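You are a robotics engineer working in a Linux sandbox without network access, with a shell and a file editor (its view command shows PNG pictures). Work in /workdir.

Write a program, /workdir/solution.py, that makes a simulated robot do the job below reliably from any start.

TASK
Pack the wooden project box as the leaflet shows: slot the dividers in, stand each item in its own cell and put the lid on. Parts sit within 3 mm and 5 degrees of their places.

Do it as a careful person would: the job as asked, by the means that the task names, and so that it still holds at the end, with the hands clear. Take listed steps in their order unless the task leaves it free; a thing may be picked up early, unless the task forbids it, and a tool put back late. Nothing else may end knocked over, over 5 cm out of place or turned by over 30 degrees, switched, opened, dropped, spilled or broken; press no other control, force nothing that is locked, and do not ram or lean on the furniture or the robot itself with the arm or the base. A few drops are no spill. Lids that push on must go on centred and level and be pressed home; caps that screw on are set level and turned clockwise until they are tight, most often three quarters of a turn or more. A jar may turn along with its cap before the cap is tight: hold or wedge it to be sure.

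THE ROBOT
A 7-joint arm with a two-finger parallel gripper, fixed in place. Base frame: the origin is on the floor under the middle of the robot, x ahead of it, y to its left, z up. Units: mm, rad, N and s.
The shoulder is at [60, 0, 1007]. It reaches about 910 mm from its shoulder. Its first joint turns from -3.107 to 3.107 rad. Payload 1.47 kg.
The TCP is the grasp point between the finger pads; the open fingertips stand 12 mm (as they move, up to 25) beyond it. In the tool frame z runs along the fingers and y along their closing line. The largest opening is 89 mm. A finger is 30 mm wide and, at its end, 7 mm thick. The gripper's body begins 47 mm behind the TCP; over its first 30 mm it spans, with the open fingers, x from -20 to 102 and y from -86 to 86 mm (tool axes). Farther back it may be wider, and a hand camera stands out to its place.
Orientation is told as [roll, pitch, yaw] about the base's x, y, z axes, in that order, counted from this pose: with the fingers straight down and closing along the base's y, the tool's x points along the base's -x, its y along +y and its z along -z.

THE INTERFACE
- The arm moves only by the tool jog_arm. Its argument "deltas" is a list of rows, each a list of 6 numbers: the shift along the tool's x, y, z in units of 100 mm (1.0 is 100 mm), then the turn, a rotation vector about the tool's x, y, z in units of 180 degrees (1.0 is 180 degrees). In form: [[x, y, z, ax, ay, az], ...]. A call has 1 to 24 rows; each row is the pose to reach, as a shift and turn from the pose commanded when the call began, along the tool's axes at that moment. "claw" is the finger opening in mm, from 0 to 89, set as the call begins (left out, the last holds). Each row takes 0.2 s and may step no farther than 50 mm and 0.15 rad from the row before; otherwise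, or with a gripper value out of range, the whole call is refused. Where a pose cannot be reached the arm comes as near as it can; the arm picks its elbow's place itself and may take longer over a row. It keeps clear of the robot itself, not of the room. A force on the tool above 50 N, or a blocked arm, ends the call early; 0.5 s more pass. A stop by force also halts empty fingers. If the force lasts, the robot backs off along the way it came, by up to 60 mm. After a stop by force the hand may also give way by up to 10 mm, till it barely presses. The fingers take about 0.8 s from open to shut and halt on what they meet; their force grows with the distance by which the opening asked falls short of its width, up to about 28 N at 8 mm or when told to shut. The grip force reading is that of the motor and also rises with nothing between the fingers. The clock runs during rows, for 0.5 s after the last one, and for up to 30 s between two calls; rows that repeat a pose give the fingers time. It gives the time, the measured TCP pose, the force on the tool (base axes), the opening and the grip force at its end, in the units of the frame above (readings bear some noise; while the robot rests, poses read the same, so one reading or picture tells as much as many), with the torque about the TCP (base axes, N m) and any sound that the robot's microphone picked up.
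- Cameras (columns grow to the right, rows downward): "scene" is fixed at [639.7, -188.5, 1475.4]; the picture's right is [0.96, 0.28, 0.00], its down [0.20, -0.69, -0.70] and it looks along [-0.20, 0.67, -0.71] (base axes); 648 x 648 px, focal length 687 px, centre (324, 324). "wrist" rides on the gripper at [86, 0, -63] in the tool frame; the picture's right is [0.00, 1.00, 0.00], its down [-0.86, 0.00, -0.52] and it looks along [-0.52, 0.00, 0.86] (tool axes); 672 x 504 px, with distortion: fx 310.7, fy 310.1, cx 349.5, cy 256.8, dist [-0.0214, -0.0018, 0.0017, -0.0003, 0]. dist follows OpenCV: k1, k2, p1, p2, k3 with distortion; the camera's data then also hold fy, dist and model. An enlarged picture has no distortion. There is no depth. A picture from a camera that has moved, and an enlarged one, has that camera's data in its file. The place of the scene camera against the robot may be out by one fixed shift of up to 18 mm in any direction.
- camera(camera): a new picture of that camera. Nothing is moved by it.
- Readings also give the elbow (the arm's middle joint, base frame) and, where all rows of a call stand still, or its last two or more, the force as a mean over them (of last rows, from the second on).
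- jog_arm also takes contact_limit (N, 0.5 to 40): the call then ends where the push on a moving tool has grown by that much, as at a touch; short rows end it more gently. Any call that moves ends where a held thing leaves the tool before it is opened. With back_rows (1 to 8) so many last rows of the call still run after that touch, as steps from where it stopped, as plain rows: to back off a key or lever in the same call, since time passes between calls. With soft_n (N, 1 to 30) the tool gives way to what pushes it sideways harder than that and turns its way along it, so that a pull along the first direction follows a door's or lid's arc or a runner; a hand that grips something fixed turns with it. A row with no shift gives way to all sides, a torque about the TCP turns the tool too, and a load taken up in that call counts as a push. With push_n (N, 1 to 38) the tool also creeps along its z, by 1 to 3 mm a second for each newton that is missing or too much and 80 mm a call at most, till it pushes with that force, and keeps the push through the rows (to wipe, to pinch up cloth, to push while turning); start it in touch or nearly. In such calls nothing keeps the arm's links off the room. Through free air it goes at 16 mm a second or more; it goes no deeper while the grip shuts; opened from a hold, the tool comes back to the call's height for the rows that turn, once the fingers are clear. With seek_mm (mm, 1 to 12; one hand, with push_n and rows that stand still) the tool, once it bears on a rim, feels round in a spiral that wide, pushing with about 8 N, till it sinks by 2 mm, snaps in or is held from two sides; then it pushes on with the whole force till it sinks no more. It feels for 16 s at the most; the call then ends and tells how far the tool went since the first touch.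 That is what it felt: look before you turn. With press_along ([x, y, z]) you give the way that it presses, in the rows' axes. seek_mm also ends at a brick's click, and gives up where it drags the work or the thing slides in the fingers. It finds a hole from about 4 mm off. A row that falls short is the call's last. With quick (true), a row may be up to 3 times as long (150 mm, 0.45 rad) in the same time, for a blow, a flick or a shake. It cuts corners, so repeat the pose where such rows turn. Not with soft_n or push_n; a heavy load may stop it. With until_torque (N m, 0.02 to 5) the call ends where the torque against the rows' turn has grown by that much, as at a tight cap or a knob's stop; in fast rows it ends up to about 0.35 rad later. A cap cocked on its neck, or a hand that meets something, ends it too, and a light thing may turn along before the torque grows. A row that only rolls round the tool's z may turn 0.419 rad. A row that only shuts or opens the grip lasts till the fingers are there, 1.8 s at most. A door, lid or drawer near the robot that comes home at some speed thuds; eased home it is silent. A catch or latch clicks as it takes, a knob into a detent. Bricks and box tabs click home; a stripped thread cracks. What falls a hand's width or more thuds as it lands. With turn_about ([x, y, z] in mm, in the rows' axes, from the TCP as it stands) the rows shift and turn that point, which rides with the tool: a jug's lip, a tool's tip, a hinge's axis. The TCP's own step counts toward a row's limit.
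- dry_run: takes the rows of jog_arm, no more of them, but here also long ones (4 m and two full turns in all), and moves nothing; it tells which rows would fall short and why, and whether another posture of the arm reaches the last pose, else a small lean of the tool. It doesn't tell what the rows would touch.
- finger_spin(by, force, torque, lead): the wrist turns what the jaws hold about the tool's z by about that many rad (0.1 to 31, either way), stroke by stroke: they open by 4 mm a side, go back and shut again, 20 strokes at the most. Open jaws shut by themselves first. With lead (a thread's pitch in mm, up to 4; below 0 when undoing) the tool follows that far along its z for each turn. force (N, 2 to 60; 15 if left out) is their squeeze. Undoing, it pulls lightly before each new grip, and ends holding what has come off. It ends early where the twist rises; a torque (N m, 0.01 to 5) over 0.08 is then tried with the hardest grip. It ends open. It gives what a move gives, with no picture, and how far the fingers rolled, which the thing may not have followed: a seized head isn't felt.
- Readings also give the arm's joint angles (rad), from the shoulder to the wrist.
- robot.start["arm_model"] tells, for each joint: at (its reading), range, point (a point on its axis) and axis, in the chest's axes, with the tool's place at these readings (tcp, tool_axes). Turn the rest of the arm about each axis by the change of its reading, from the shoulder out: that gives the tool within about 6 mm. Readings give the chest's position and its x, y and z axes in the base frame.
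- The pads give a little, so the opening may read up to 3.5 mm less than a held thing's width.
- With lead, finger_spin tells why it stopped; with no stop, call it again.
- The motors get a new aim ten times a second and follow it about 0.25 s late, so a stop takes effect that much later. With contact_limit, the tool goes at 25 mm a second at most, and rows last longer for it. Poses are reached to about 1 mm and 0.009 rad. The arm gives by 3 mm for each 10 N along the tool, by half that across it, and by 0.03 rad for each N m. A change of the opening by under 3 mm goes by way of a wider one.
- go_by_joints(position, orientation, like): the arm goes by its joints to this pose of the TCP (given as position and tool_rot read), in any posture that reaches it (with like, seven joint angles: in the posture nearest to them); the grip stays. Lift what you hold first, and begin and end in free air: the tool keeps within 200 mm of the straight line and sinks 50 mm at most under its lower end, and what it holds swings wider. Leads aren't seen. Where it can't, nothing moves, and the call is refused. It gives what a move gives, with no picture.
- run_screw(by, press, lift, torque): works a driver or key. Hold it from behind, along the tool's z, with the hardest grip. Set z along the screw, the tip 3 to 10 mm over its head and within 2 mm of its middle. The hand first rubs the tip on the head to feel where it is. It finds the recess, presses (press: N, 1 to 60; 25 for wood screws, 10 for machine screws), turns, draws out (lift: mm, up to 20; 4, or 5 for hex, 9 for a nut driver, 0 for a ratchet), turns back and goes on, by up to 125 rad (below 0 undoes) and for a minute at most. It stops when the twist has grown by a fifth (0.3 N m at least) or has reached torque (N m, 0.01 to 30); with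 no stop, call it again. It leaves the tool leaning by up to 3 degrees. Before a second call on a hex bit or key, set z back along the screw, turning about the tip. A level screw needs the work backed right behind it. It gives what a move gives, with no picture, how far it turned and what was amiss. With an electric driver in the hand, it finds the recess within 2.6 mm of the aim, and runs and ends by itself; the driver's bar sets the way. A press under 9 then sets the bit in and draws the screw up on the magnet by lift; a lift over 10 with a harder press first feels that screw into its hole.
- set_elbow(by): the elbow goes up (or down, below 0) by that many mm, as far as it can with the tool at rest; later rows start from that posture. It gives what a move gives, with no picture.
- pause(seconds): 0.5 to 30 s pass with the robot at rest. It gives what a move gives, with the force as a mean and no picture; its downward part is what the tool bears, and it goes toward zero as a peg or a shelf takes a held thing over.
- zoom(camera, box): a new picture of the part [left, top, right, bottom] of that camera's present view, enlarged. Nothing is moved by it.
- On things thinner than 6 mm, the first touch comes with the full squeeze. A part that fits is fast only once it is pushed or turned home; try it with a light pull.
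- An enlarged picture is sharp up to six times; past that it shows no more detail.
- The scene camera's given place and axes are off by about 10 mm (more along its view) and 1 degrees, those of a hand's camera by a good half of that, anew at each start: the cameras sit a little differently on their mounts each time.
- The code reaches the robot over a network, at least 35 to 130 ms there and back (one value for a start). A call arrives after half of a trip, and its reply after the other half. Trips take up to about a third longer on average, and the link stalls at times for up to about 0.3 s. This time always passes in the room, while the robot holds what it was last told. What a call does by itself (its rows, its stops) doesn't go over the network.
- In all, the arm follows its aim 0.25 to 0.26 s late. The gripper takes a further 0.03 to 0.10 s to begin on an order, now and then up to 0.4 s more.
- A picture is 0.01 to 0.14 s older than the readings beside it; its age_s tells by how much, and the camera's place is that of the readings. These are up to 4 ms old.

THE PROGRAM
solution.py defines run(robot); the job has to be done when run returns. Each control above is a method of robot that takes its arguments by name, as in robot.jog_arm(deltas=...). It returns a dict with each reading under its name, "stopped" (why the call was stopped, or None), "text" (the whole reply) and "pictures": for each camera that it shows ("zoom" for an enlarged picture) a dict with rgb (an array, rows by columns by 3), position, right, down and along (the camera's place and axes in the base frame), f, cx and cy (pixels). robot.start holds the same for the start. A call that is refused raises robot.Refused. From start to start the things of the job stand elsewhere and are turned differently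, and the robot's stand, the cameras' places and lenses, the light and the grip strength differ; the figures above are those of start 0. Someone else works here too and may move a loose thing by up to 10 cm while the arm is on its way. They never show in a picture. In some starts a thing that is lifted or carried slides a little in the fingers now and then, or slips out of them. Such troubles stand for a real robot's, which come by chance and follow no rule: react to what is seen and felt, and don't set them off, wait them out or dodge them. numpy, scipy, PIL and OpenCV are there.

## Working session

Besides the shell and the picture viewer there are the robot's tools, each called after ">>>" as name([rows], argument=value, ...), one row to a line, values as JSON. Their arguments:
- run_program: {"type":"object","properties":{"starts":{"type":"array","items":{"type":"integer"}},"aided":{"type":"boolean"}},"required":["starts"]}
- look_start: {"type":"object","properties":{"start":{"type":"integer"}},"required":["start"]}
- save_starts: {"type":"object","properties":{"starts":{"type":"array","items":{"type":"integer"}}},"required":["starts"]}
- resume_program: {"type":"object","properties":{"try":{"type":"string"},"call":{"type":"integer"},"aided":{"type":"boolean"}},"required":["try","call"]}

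Start 0 reads:
time_s: 0.0
position: [390.6, 28.6, 1077.7]
tool_rot: [0.0, 0.0, 0.0]
force: [1.0, 0.1, 0.0]
torque: [-0.01, 0.01, -0.04]
opening: 89.1
grasp_force: 0.0
joint angles: [1.3, -0.843, -0.773, 2.15, -0.55, 1.655, -2.468]
elbow: [40.9, -196.4, 1231.7]
chest position: [0.0, 0.0, 1007.1]
chest axes: [[1.0, -0.0002, 0.0], [0.0002, 1.0, 0.0], [0.0, 0.0, 1.0]]
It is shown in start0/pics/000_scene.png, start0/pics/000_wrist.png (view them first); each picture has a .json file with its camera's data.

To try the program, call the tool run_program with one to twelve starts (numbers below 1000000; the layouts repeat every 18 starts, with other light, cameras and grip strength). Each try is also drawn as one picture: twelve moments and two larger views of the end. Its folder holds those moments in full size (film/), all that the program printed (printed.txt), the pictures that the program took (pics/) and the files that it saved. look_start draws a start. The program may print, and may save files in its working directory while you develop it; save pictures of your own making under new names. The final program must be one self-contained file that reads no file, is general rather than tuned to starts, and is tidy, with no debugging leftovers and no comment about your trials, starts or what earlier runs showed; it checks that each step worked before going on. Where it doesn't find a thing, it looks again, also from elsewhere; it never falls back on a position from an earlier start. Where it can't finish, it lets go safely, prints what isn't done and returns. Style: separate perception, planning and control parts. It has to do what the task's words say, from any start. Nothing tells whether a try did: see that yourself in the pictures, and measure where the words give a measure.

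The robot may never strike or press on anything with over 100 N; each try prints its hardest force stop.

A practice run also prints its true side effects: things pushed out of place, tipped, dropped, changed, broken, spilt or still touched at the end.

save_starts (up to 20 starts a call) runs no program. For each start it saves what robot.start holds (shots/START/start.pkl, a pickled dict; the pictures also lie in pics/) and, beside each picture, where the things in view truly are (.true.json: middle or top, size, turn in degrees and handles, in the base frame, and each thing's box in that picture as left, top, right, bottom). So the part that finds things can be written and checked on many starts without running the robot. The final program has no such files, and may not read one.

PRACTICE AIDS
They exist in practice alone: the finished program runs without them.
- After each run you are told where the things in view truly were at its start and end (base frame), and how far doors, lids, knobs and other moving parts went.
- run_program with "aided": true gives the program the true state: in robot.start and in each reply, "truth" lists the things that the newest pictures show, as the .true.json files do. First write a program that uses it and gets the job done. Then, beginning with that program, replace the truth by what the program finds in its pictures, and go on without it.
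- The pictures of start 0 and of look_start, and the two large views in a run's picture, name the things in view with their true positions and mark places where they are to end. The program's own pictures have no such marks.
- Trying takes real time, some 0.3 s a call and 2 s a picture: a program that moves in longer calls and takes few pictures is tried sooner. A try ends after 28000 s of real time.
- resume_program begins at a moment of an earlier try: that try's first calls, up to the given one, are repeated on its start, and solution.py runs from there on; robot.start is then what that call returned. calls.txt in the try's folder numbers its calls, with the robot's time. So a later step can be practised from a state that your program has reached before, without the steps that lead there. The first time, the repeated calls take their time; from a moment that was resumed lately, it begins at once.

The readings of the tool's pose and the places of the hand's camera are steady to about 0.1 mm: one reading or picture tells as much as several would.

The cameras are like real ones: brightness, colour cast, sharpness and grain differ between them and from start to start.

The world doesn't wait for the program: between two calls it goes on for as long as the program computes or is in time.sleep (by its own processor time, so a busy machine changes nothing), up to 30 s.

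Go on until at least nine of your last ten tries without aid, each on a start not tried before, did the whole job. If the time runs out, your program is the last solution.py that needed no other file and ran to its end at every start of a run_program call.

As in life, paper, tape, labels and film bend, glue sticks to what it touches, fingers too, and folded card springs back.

```bash
cd /workdir; ls -laR . | head -50; cat start0/pics/*.json; nproc; free -g
```

```text
.:
total 16
drwxr-xr-x  4 agent agent 4096 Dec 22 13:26 .
drwxr-xr-x 22 root  root  4096 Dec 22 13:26 ..
drwxr-xr-x  2 agent agent 4096 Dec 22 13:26 pics
drwxr-xr-x  3 agent agent 4096 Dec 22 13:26 start0

./pics:
total 8
drwxr-xr-x 2 agent agent 4096 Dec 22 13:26 .
drwxr-xr-x 4 agent agent 4096 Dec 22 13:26 ..

./start0:
total 12
drwxr-xr-x 3 agent agent 4096 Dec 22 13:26 .
drwxr-xr-x 4 agent agent 4096 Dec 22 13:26 ..
drwxr-xr-x 2 agent agent 4096 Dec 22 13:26 pics

./start0/pics:
total 1012
drwxr-xr-x 2 agent agent   4096 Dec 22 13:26 .
drwxr-xr-x 3 agent agent   4096 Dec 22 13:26 ..
-rw-r--r-- 1 agent agent    195 Jan  1  1970 000_scene.json
-rw-r--r-- 1 agent agent 594692 Jan  1  1970 000_scene.png
-rw-r--r-- 1 agent agent    270 Jan  1  1970 000_wrist.json
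-rw-r--r-- 1 agent agent 419390 Jan  1  1970 000_wrist.png
{"position": [639.7, -188.5, 1475.4], "right": [0.9603, 0.2788, 0.0], "down": [0.1991, -0.6857, -0.7001], "along": [-0.1952, 0.6723, -0.714], "f": 686.8, "cx": 324.0, "cy": 324.0, "age_s": 0.068}{"position": [304.4, 29.1, 1140.9], "right": [0.0004, 1.0, -0.0006], "down": [0.8555, 0.0, 0.5177], "along": [0.5177, -0.0007, -0.8555], "f": 310.7, "cx": 349.5, "cy": 256.8, "fy": 310.1, "dist": [-0.0214, -0.0018, 0.0017, -0.0003, 0], "model": "radial", "age_s": 0.032}2
               total        used        free      shared  buff/cache   available
Mem:               3           0           3           0           0           3
Swap:              0           0           0
```

View /workdir/start0/pics/000_scene.png

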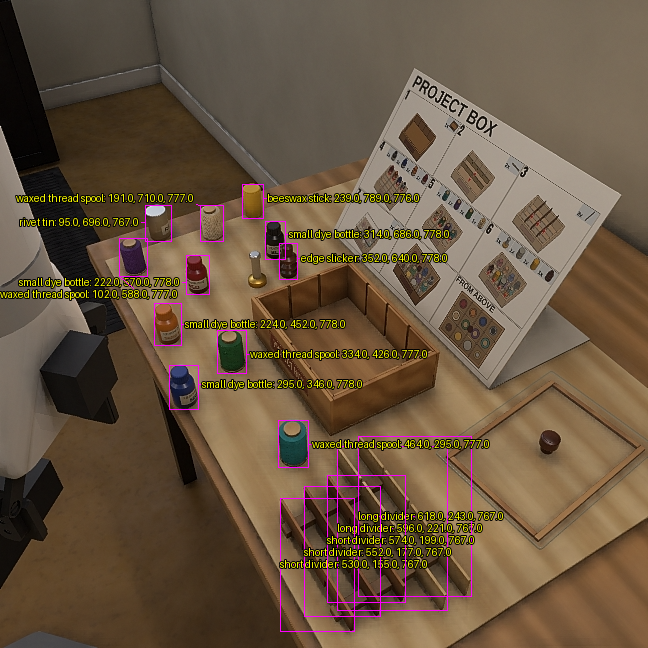

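View /workdir/start0/pics/000_wrist.png

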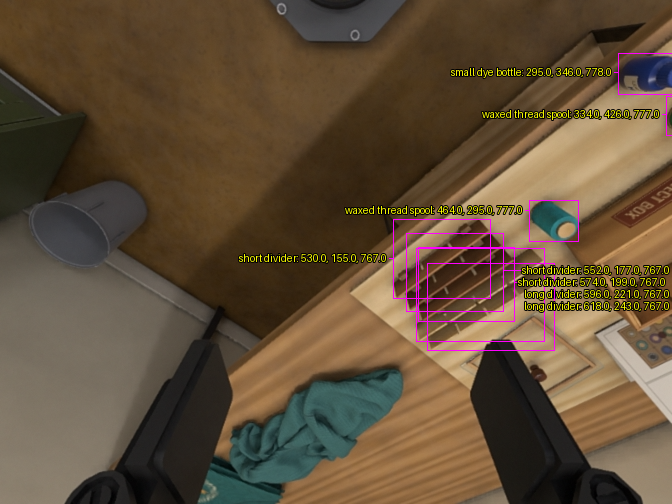

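>>> save_starts(starts=[0,1,2,3,4,5,6,7,8,9,10,11,12,13,14,15,16,17])

```text
shots/0: start.pkl, pics/000_scene.true.json, pics/000_wrist.true.json
shots/1: start.pkl, pics/000_scene.true.json, pics/000_wrist.true.json
shots/2: start.pkl, pics/000_scene.true.json, pics/000_wrist.true.json
shots/3: start.pkl, pics/000_scene.true.json, pics/000_wrist.true.json
shots/4: start.pkl, pics/000_scene.true.json, pics/000_wrist.true.json
shots/5: start.pkl, pics/000_scene.true.json, pics/000_wrist.true.json
shots/6: start.pkl, pics/000_scene.true.json, pics/000_wrist.true.json
shots/7: start.pkl, pics/000_scene.true.json, pics/000_wrist.true.json
shots/8: start.pkl, pics/000_scene.true.json, pics/000_wrist.true.json
shots/9: start.pkl, pics/000_scene.true.json, pics/000_wrist.true.json
shots/10: start.pkl, pics/000_scene.true.json, pics/000_wrist.true.json
shots/11: start.pkl, pics/000_scene.true.json, pics/000_wrist.true.json
shots/12: start.pkl, pics/000_scene.true.json, pics/000_wrist.true.json
shots/13: start.pkl, pics/000_scene.true.json, pics/000_wrist.true.json
shots/14: start.pkl, pics/000_scene.true.json, pics/000_wrist.true.json
shots/15: start.pkl, pics/000_scene.true.json, pics/000_wrist.true.json
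shots/16: start.pkl, pics/000_scene.true.json, pics/000_wrist.true.json
shots/17: start.pkl, pics/000_scene.true.json, pics/000_wrist.true.json
```

```bash
cd /workdir; ls -R shots/0; python3 -c "
import json,pickle
d=json.load(open('shots/0/pics/000_scene.true.json'))
print(type(d))
for t in (d if isinstance(d,list) else d.items()): print(t)
s=pickle.load(open('shots/0/start.pkl','rb'))
for k,v in s.items():
    if k!='pictures': print(k,v)
for k,v in s['pictures'].items(): print(k,{a:(b if a!='rgb' else b.shape) for a,b in v.items()})
"; python3 -c "import cv2,scipy,numpy,sys;print(cv2.__version__,scipy.__version__,numpy.__version__,sys.version)"; pip list 2>/dev/null
```

```text
shots/0:
pics
start.pkl

shots/0/pics:
000_scene.json
000_scene.png
000_scene.true.json
000_wrist.json
000_wrist.png
000_wrist.true.json
<class 'dict'>
('time_s', 0.0)
('things', [{'name': 'long divider', 'centre': [596.0, 221.0, 767.0], 'size': [214.0, 3.0, 36.0], 'yaw': -45.0, 'tilt': 0, 'foot_top_z': [749.0, 785.0], 'box': [337, 446, 447, 610]}, {'name': 'long divider', 'centre': [618.0, 243.0, 767.0], 'size': [214.0, 3.0, 36.0], 'yaw': -45.0, 'tilt': 0, 'foot_top_z': [749.0, 785.0], 'box': [358, 436, 471, 596]}, {'name': 'short divider', 'centre': [530.0, 155.0, 767.0], 'size': [156.0, 3.0, 36.0], 'yaw': -45.0, 'tilt': 0, 'foot_top_z': [749.0, 785.0], 'box': [280, 498, 354, 631]}, {'name': 'short divider', 'centre': [552.0, 177.0, 767.0], 'size': [156.0, 3.0, 36.0], 'yaw': -45.0, 'tilt': 0, 'foot_top_z': [749.0, 785.0], 'box': [304, 486, 380, 616]}, {'name': 'short divider', 'centre': [574.0, 199.0, 767.0], 'size': [156.0, 3.0, 36.0], 'yaw': -45.0, 'tilt': 0, 'foot_top_z': [749.0, 785.0], 'box': [327, 475, 405, 602]}, {'name': 'small dye bottle', 'centre': [222.0, 570.0, 778.0], 'size':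 [33.0, 33.0, 59.0], 'yaw': -3.0, 'tilt': 0, 'foot_top_z': [749.0, 808.0], 'box': [186, 255, 209, 294]}, {'name': 'small dye bottle', 'centre': [224.0, 452.0, 778.0], 'size': [33.0, 33.0, 59.0], 'yaw': 75.0, 'tilt': 0, 'foot_top_z': [749.0, 808.0], 'box': [154, 303, 181, 345]}, {'name': 'small dye bottle', 'centre': [295.0, 346.0, 778.0], 'size': [33.0, 33.0, 59.0], 'yaw': 95.0, 'tilt': 0, 'foot_top_z': [749.0, 808.0], 'box': [169, 365, 198, 409]}, {'name': 'small dye bottle', 'centre': [314.0, 686.0, 778.0], 'size': [33.0, 33.0, 59.0], 'yaw': 50.0, 'tilt': 0, 'foot_top_z': [749.0, 808.0], 'box': [265, 221, 285, 259]}, {'name': 'waxed thread spool', 'centre': [191.0, 710.0, 777.0], 'size': [36.0, 36.0, 56.0], 'yaw': -153.0, 'tilt': 0, 'foot_top_z': [749.0, 805.0], 'box': [200, 205, 223, 241]}, {'name': 'waxed thread spool', 'centre': [334.0, 426.0, 777.0], 'size': [36.0, 36.0, 56.0], 'yaw': 89.0, 'tilt': 0, 'foot_top_z': [749.0, 805.0], 'box': [217, 330, 246, 373]}, {'name': 'waxed thread spool', 'centre': [102.0, 588.0, 777.0], 'size': [36.0, 36.0, 56.0], 'yaw': 114.0, 'tilt': 0, 'foot_top_z': [749.0, 805.0], 'box': [119, 238, 147, 276]}, {'name': 'waxed thread spool', 'centre': [464.0, 295.0, 777.0], 'size': [36.0, 36.0, 56.0], 'yaw': 23.0, 'tilt': 0, 'foot_top_z': [749.0, 805.0], 'box': [278, 420, 308, 467]}, {'name': 'edge slicker', 'centre': [352.0, 640.0, 778.0], 'size': [29.0, 29.0, 59.0], 'yaw': -120.0, 'tilt': 0, 'foot_top_z': [749.0, 808.0], 'box': [279, 243, 297, 279]}, {'name': 'beeswax stick', 'centre': [239.0, 789.0, 776.0], 'size': [32.0, 32.0, 55.0], 'yaw': -32.0, 'tilt': 0, 'foot_top_z': [749.0, 804.0], 'box': [242, 184, 263, 218]}, {'name': 'rivet tin', 'centre': [95.0, 696.0, 767.0], 'size': [37.0, 37.0, 54.0], 'yaw': 124.0, 'tilt': 0, 'foot_top_z': [740.0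, 794.0], 'box': [145, 205, 171, 241]}])
stopped None
text time_s: 0.0
position: [390.6, 28.6, 1077.7]
tool_rot: [0.0, 0.0, 0.0]
force: [1.0, 0.1, 0.0]
torque: [-0.01, 0.01, -0.04]
opening: 89.1
grasp_force: 0.0
joint angles: [1.3, -0.843, -0.773, 2.15, -0.55, 1.655, -2.468]
elbow: [40.9, -196.4, 1231.7]
chest position: [0.0, 0.0, 1007.1]
chest axes: [[1.0, -0.0002, 0.0], [0.0002, 1.0, 0.0], [0.0, 0.0, 1.0]]
time_s 0.0
position [390.6, 28.6, 1077.7]
tool_rot [0.0, 0.0, 0.0]
force [1.0, 0.1, 0.0]
torque [-0.01, 0.01, -0.04]
opening 89.1
grasp_force 0.0
joint angles [1.3, -0.843, -0.773, 2.15, -0.55, 1.655, -2.468]
elbow [40.9, -196.4, 1231.7]
chest position [0.0, 0.0, 1007.1]
chest axes [[1.0, -0.0002, 0.0], [0.0002, 1.0, 0.0], [0.0, 0.0, 1.0]]
arm_model {'at': [1.30044, -0.84334, -0.77248, 2.14955, -0.5503, 1.65492, -2.46737], 'range': [[-3.05433, 3.05433], [-2.02458, 2.05949], [-3.05433, 3.05433], [-0.05236, 3.15905], [-3.05433, 3.05433], [-1.65806, 3.10669], [-3.05433, 3.05433]], 'point': [[60.0, 0.0, 0.0], [60.0, 0.0, 0.0], [1.5, -210.9, 194.8], [43.5, -196.6, 222.9], [331.2, -18.7, 317.5], [331.2, -18.7, 317.5], [390.5, 28.7, 220.5]], 'axis': [[0.0, 0.0, 1.0], [-0.9637, 0.2671, 0.0], [-0.1995, -0.7197, 0.665], [-0.5662, 0.6385, 0.5212], [0.7786, 0.6219, 0.084], [-0.6241, 0.7814, 0.0], [0.0, 0.0, -1.0]], 'slides': [False, False, False, False, False, False, False], 'tcp': [390.5, 28.7, 70.7], 'tool_axes': [[-1.0, 0.0002, 0.0], [0.0002, 1.0, 0.0], [0.0, 0.0, -1.0]]}
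scene {'position': array([ 639.7, -188.5, 1475.4]), 'right': array([0.9603, 0.2788, 0.    ]), 'down': array([ 0.1991, -0.6857, -0.7001]), 'along': array([-0.1952,  0.6723, -0.714 ]), 'f': 686.8, 'cx': 324.0, 'cy': 324.0, 'age_s': 0.068, 'rgb': (648, 648, 3)}
wrist {'position': array([ 304.4,   29.1, 1140.9]), 'right': array([ 4.e-04,  1.e+00, -6.e-04]), 'down': array([0.8555, 0.    , 0.5177]), 'along': array([ 5.177e-01, -7.000e-04, -8.555e-01]), 'f': 310.7, 'cx': 349.5, 'cy': 256.8, 'fy': 310.1, 'dist': array([-0.0214, -0.0018,  0.0017, -0.0003,  0.    ]), 'model': 'radial', 'age_s': 0.032, 'rgb': (504, 672, 3)}
4.12.0 1.16.1 2.3.5 3.13.15 (main, Aug  5 2026, 12:25:43) [GCC 15.3.0]
```

```bash
cd /workdir; mkdir -p v; python3 -c "
import cv2,numpy as np
for g in range(3):
    ims=[cv2.imread(f'shots/{i}/pics/000_scene.png') for i in range(g*6,g*6+6)]
    for i,im in enumerate(ims): cv2.putText(im,str(g*6+i),(10,30),0,1,(0,255,0),2)
    cv2.imwrite(f'v/sc{g}.png',np.vstack([np.hstack(ims[:3]),np.hstack(ims[3:])]))
"
python3 -c "
import json,pickle
for i in range(18):
    s=pickle.load(open(f'shots/{i}/start.pkl','rb'))
    d=json.load(open(f'shots/{i}/pics/000_scene.true.json'))
    print(i,s['position'],s['chest position'],s['pictures']['scene']['position'],s['pictures']['scene']['f'],len(d['things']))
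    print('   ',[(t['name'][:5],t['centre'],t['size'],t['yaw']) for t in d['things'] if 'divider' in t['name']][1:3])
"
```

```text
0 [390.6, 28.6, 1077.7] [0.0, 0.0, 1007.1] [ 639.7 -188.5 1475.4] 686.8 16
    [('long ', [618.0, 243.0, 767.0], [214.0, 3.0, 36.0], -45.0), ('short', [530.0, 155.0, 767.0], [156.0, 3.0, 36.0], -45.0)]
1 [378.6, 99.9, 1117.0] [0.1, -0.0, 1006.9] [ 264.5  806.3 1607.5] 704.2 16
    [('long ', [559.0, -65.0, 767.0], [214.0, 3.0, 36.0], -90.0), ('short', [435.0, -65.0, 767.0], [156.0, 3.0, 36.0], -90.0)]
2 [76.7, 359.7, 1028.7] [-0.0, 0.1, 1007.0] [ 409.  -431.1 1921.1] 890.2 16
    [('long ', [547.0, 172.0, 767.0], [214.0, 3.0, 36.0], -45.0), ('short', [460.0, 85.0, 767.0], [156.0, 3.0, 36.0], -45.0)]
3 [401.5, -35.7, 1052.4] [0.1, -0.1, 1007.0] [ -67.9  431.7 1624.3] 644.8 16
    [('long ', [689.0, 31.0, 767.0], [214.0, 3.0, 36.0], -45.0), ('short', [601.0, -57.0, 767.0], [156.0, 3.0, 36.0], -45.0)]
4 [416.4, 201.9, 1042.4] [0.1, 0.1, 1006.9] [-219.3  357.7 1660. ] 768.8 16
    [('long ', [547.0, 102.0, 767.0], [214.0, 3.0, 36.0], -45.0), ('short', [460.0, 14.0, 767.0], [156.0, 3.0, 36.0], -45.0)]
5 [456.3, 78.0, 1007.7] [0.0, -0.1, 1007.0] [-608.9  807.2 1735.5] 890.2 16
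    [('long ', [583.0, 278.0, 767.0], [214.0, 3.0, 36.0], -45.0), ('short', [495.0, 191.0, 767.0], [156.0, 3.0, 36.0], -45.0)]
6 [507.5, 37.0, 1041.1] [0.1, 0.0, 1006.8] [-227.2  510.6 1673.9] 637.7 16
    [('long ', [618.0, 243.0, 767.0], [214.0, 3.0, 36.0], -45.0), ('short', [530.0, 155.0, 767.0], [156.0, 3.0, 36.0], -45.0)]
7 [406.8, 1.1, 1075.5] [0.1, -0.0, 1007.0] [  12.2  809.9 1442.5] 584.7 16
    [('long ', [509.0, -115.0, 767.0], [214.0, 3.0, 36.0], -90.0), ('short', [385.0, -115.0, 767.0], [156.0, 3.0, 36.0], -90.0)]
8 [398.2, 123.1, 1071.6] [0.2, -0.0, 1006.9] [ 775.3 -463.3 1522.7] 721.1 16
    [('long ', [759.0, 31.0, 767.0], [214.0, 3.0, 36.0], -45.0), ('short', [672.0, -57.0, 767.0], [156.0, 3.0, 36.0], -45.0)]
9 [132.6, 507.6, 1044.3] [-0.0, 0.2, 1006.9] [ 470.1 -294.1 1490.3] 782.2 16
    [('long ', [477.0, 243.0, 767.0], [214.0, 3.0, 36.0], -45.0), ('short', [389.0, 155.0, 767.0], [156.0, 3.0, 36.0], -45.0)]
10 [450.9, 173.4, 1022.7] [0.2, 0.2, 1007.0] [ 136.7  782.7 1531.6] 644.2 16
    [('long ', [559.0, -115.0, 767.0], [214.0, 3.0, 36.0], -90.0), ('short', [435.0, -115.0, 767.0], [156.0, 3.0, 36.0], -90.0)]
11 [374.2, 166.2, 1109.0] [0.1, 0.1, 1006.8] [ 781.4 -834.7 1660.8] 876.0 16
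    [('long ', [759.0, -40.0, 767.0], [214.0, 3.0, 36.0], -45.0), ('short', [672.0, -127.0, 767.0], [156.0, 3.0, 36.0], -45.0)]
12 [426.3, 321.6, 1035.8] [0.0, 0.1, 1007.1] [ 414.4 -329.2 1525.5] 755.5 16
    [('long ', [547.0, 173.0, 767.0], [214.0, 3.0, 36.0], -45.0), ('short', [460.0, 85.0, 767.0], [156.0, 3.0, 36.0], -45.0)]
13 [375.4, 111.1, 1075.8] [0.2, 0.0, 1006.8] [-304.5  531.4 1637.4] 652.0 16
    [('long ', [547.0, 243.0, 767.0], [214.0, 3.0, 36.0], -45.0), ('short', [460.0, 155.0, 767.0], [156.0, 3.0, 36.0], -45.0)]
14 [442.1, 136.8, 1009.8] [-0.1, 0.1, 1006.9] [  -7.4 1484.5 1837.5] 890.2 16
    [('long ', [509.0, -115.0, 767.0], [214.0, 3.0, 36.0], -90.0), ('short', [385.0, -115.0, 767.0], [156.0, 3.0, 36.0], -90.0)]
15 [276.1, 442.8, 1024.4] [-0.1, 0.0, 1007.0] [ 470.2 -625.3 1634.6] 890.2 16
    [('long ', [547.0, 243.0, 767.0], [214.0, 3.0, 36.0], -45.0), ('short', [460.0, 155.0, 767.0], [156.0, 3.0, 36.0], -45.0)]
16 [147.1, 420.8, 1081.1] [0.0, 0.0, 1007.0] [ 585.4 -225.7 1373.6] 694.3 16
    [('long ', [512.0, 278.0, 767.0], [214.0, 3.0, 36.0], -45.0), ('short', [424.0, 191.0, 767.0], [156.0, 3.0, 36.0], -45.0)]
17 [406.4, 221.1, 1048.4] [0.1, -0.0, 1007.0] [-251.9  631.3 1599.3] 712.5 16
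    [('long ', [547.0, 243.0, 767.0], [214.0, 3.0, 36.0], -45.0), ('short', [460.0, 155.0, 767.0], [156.0, 3.0, 36.0], -45.0)]
```

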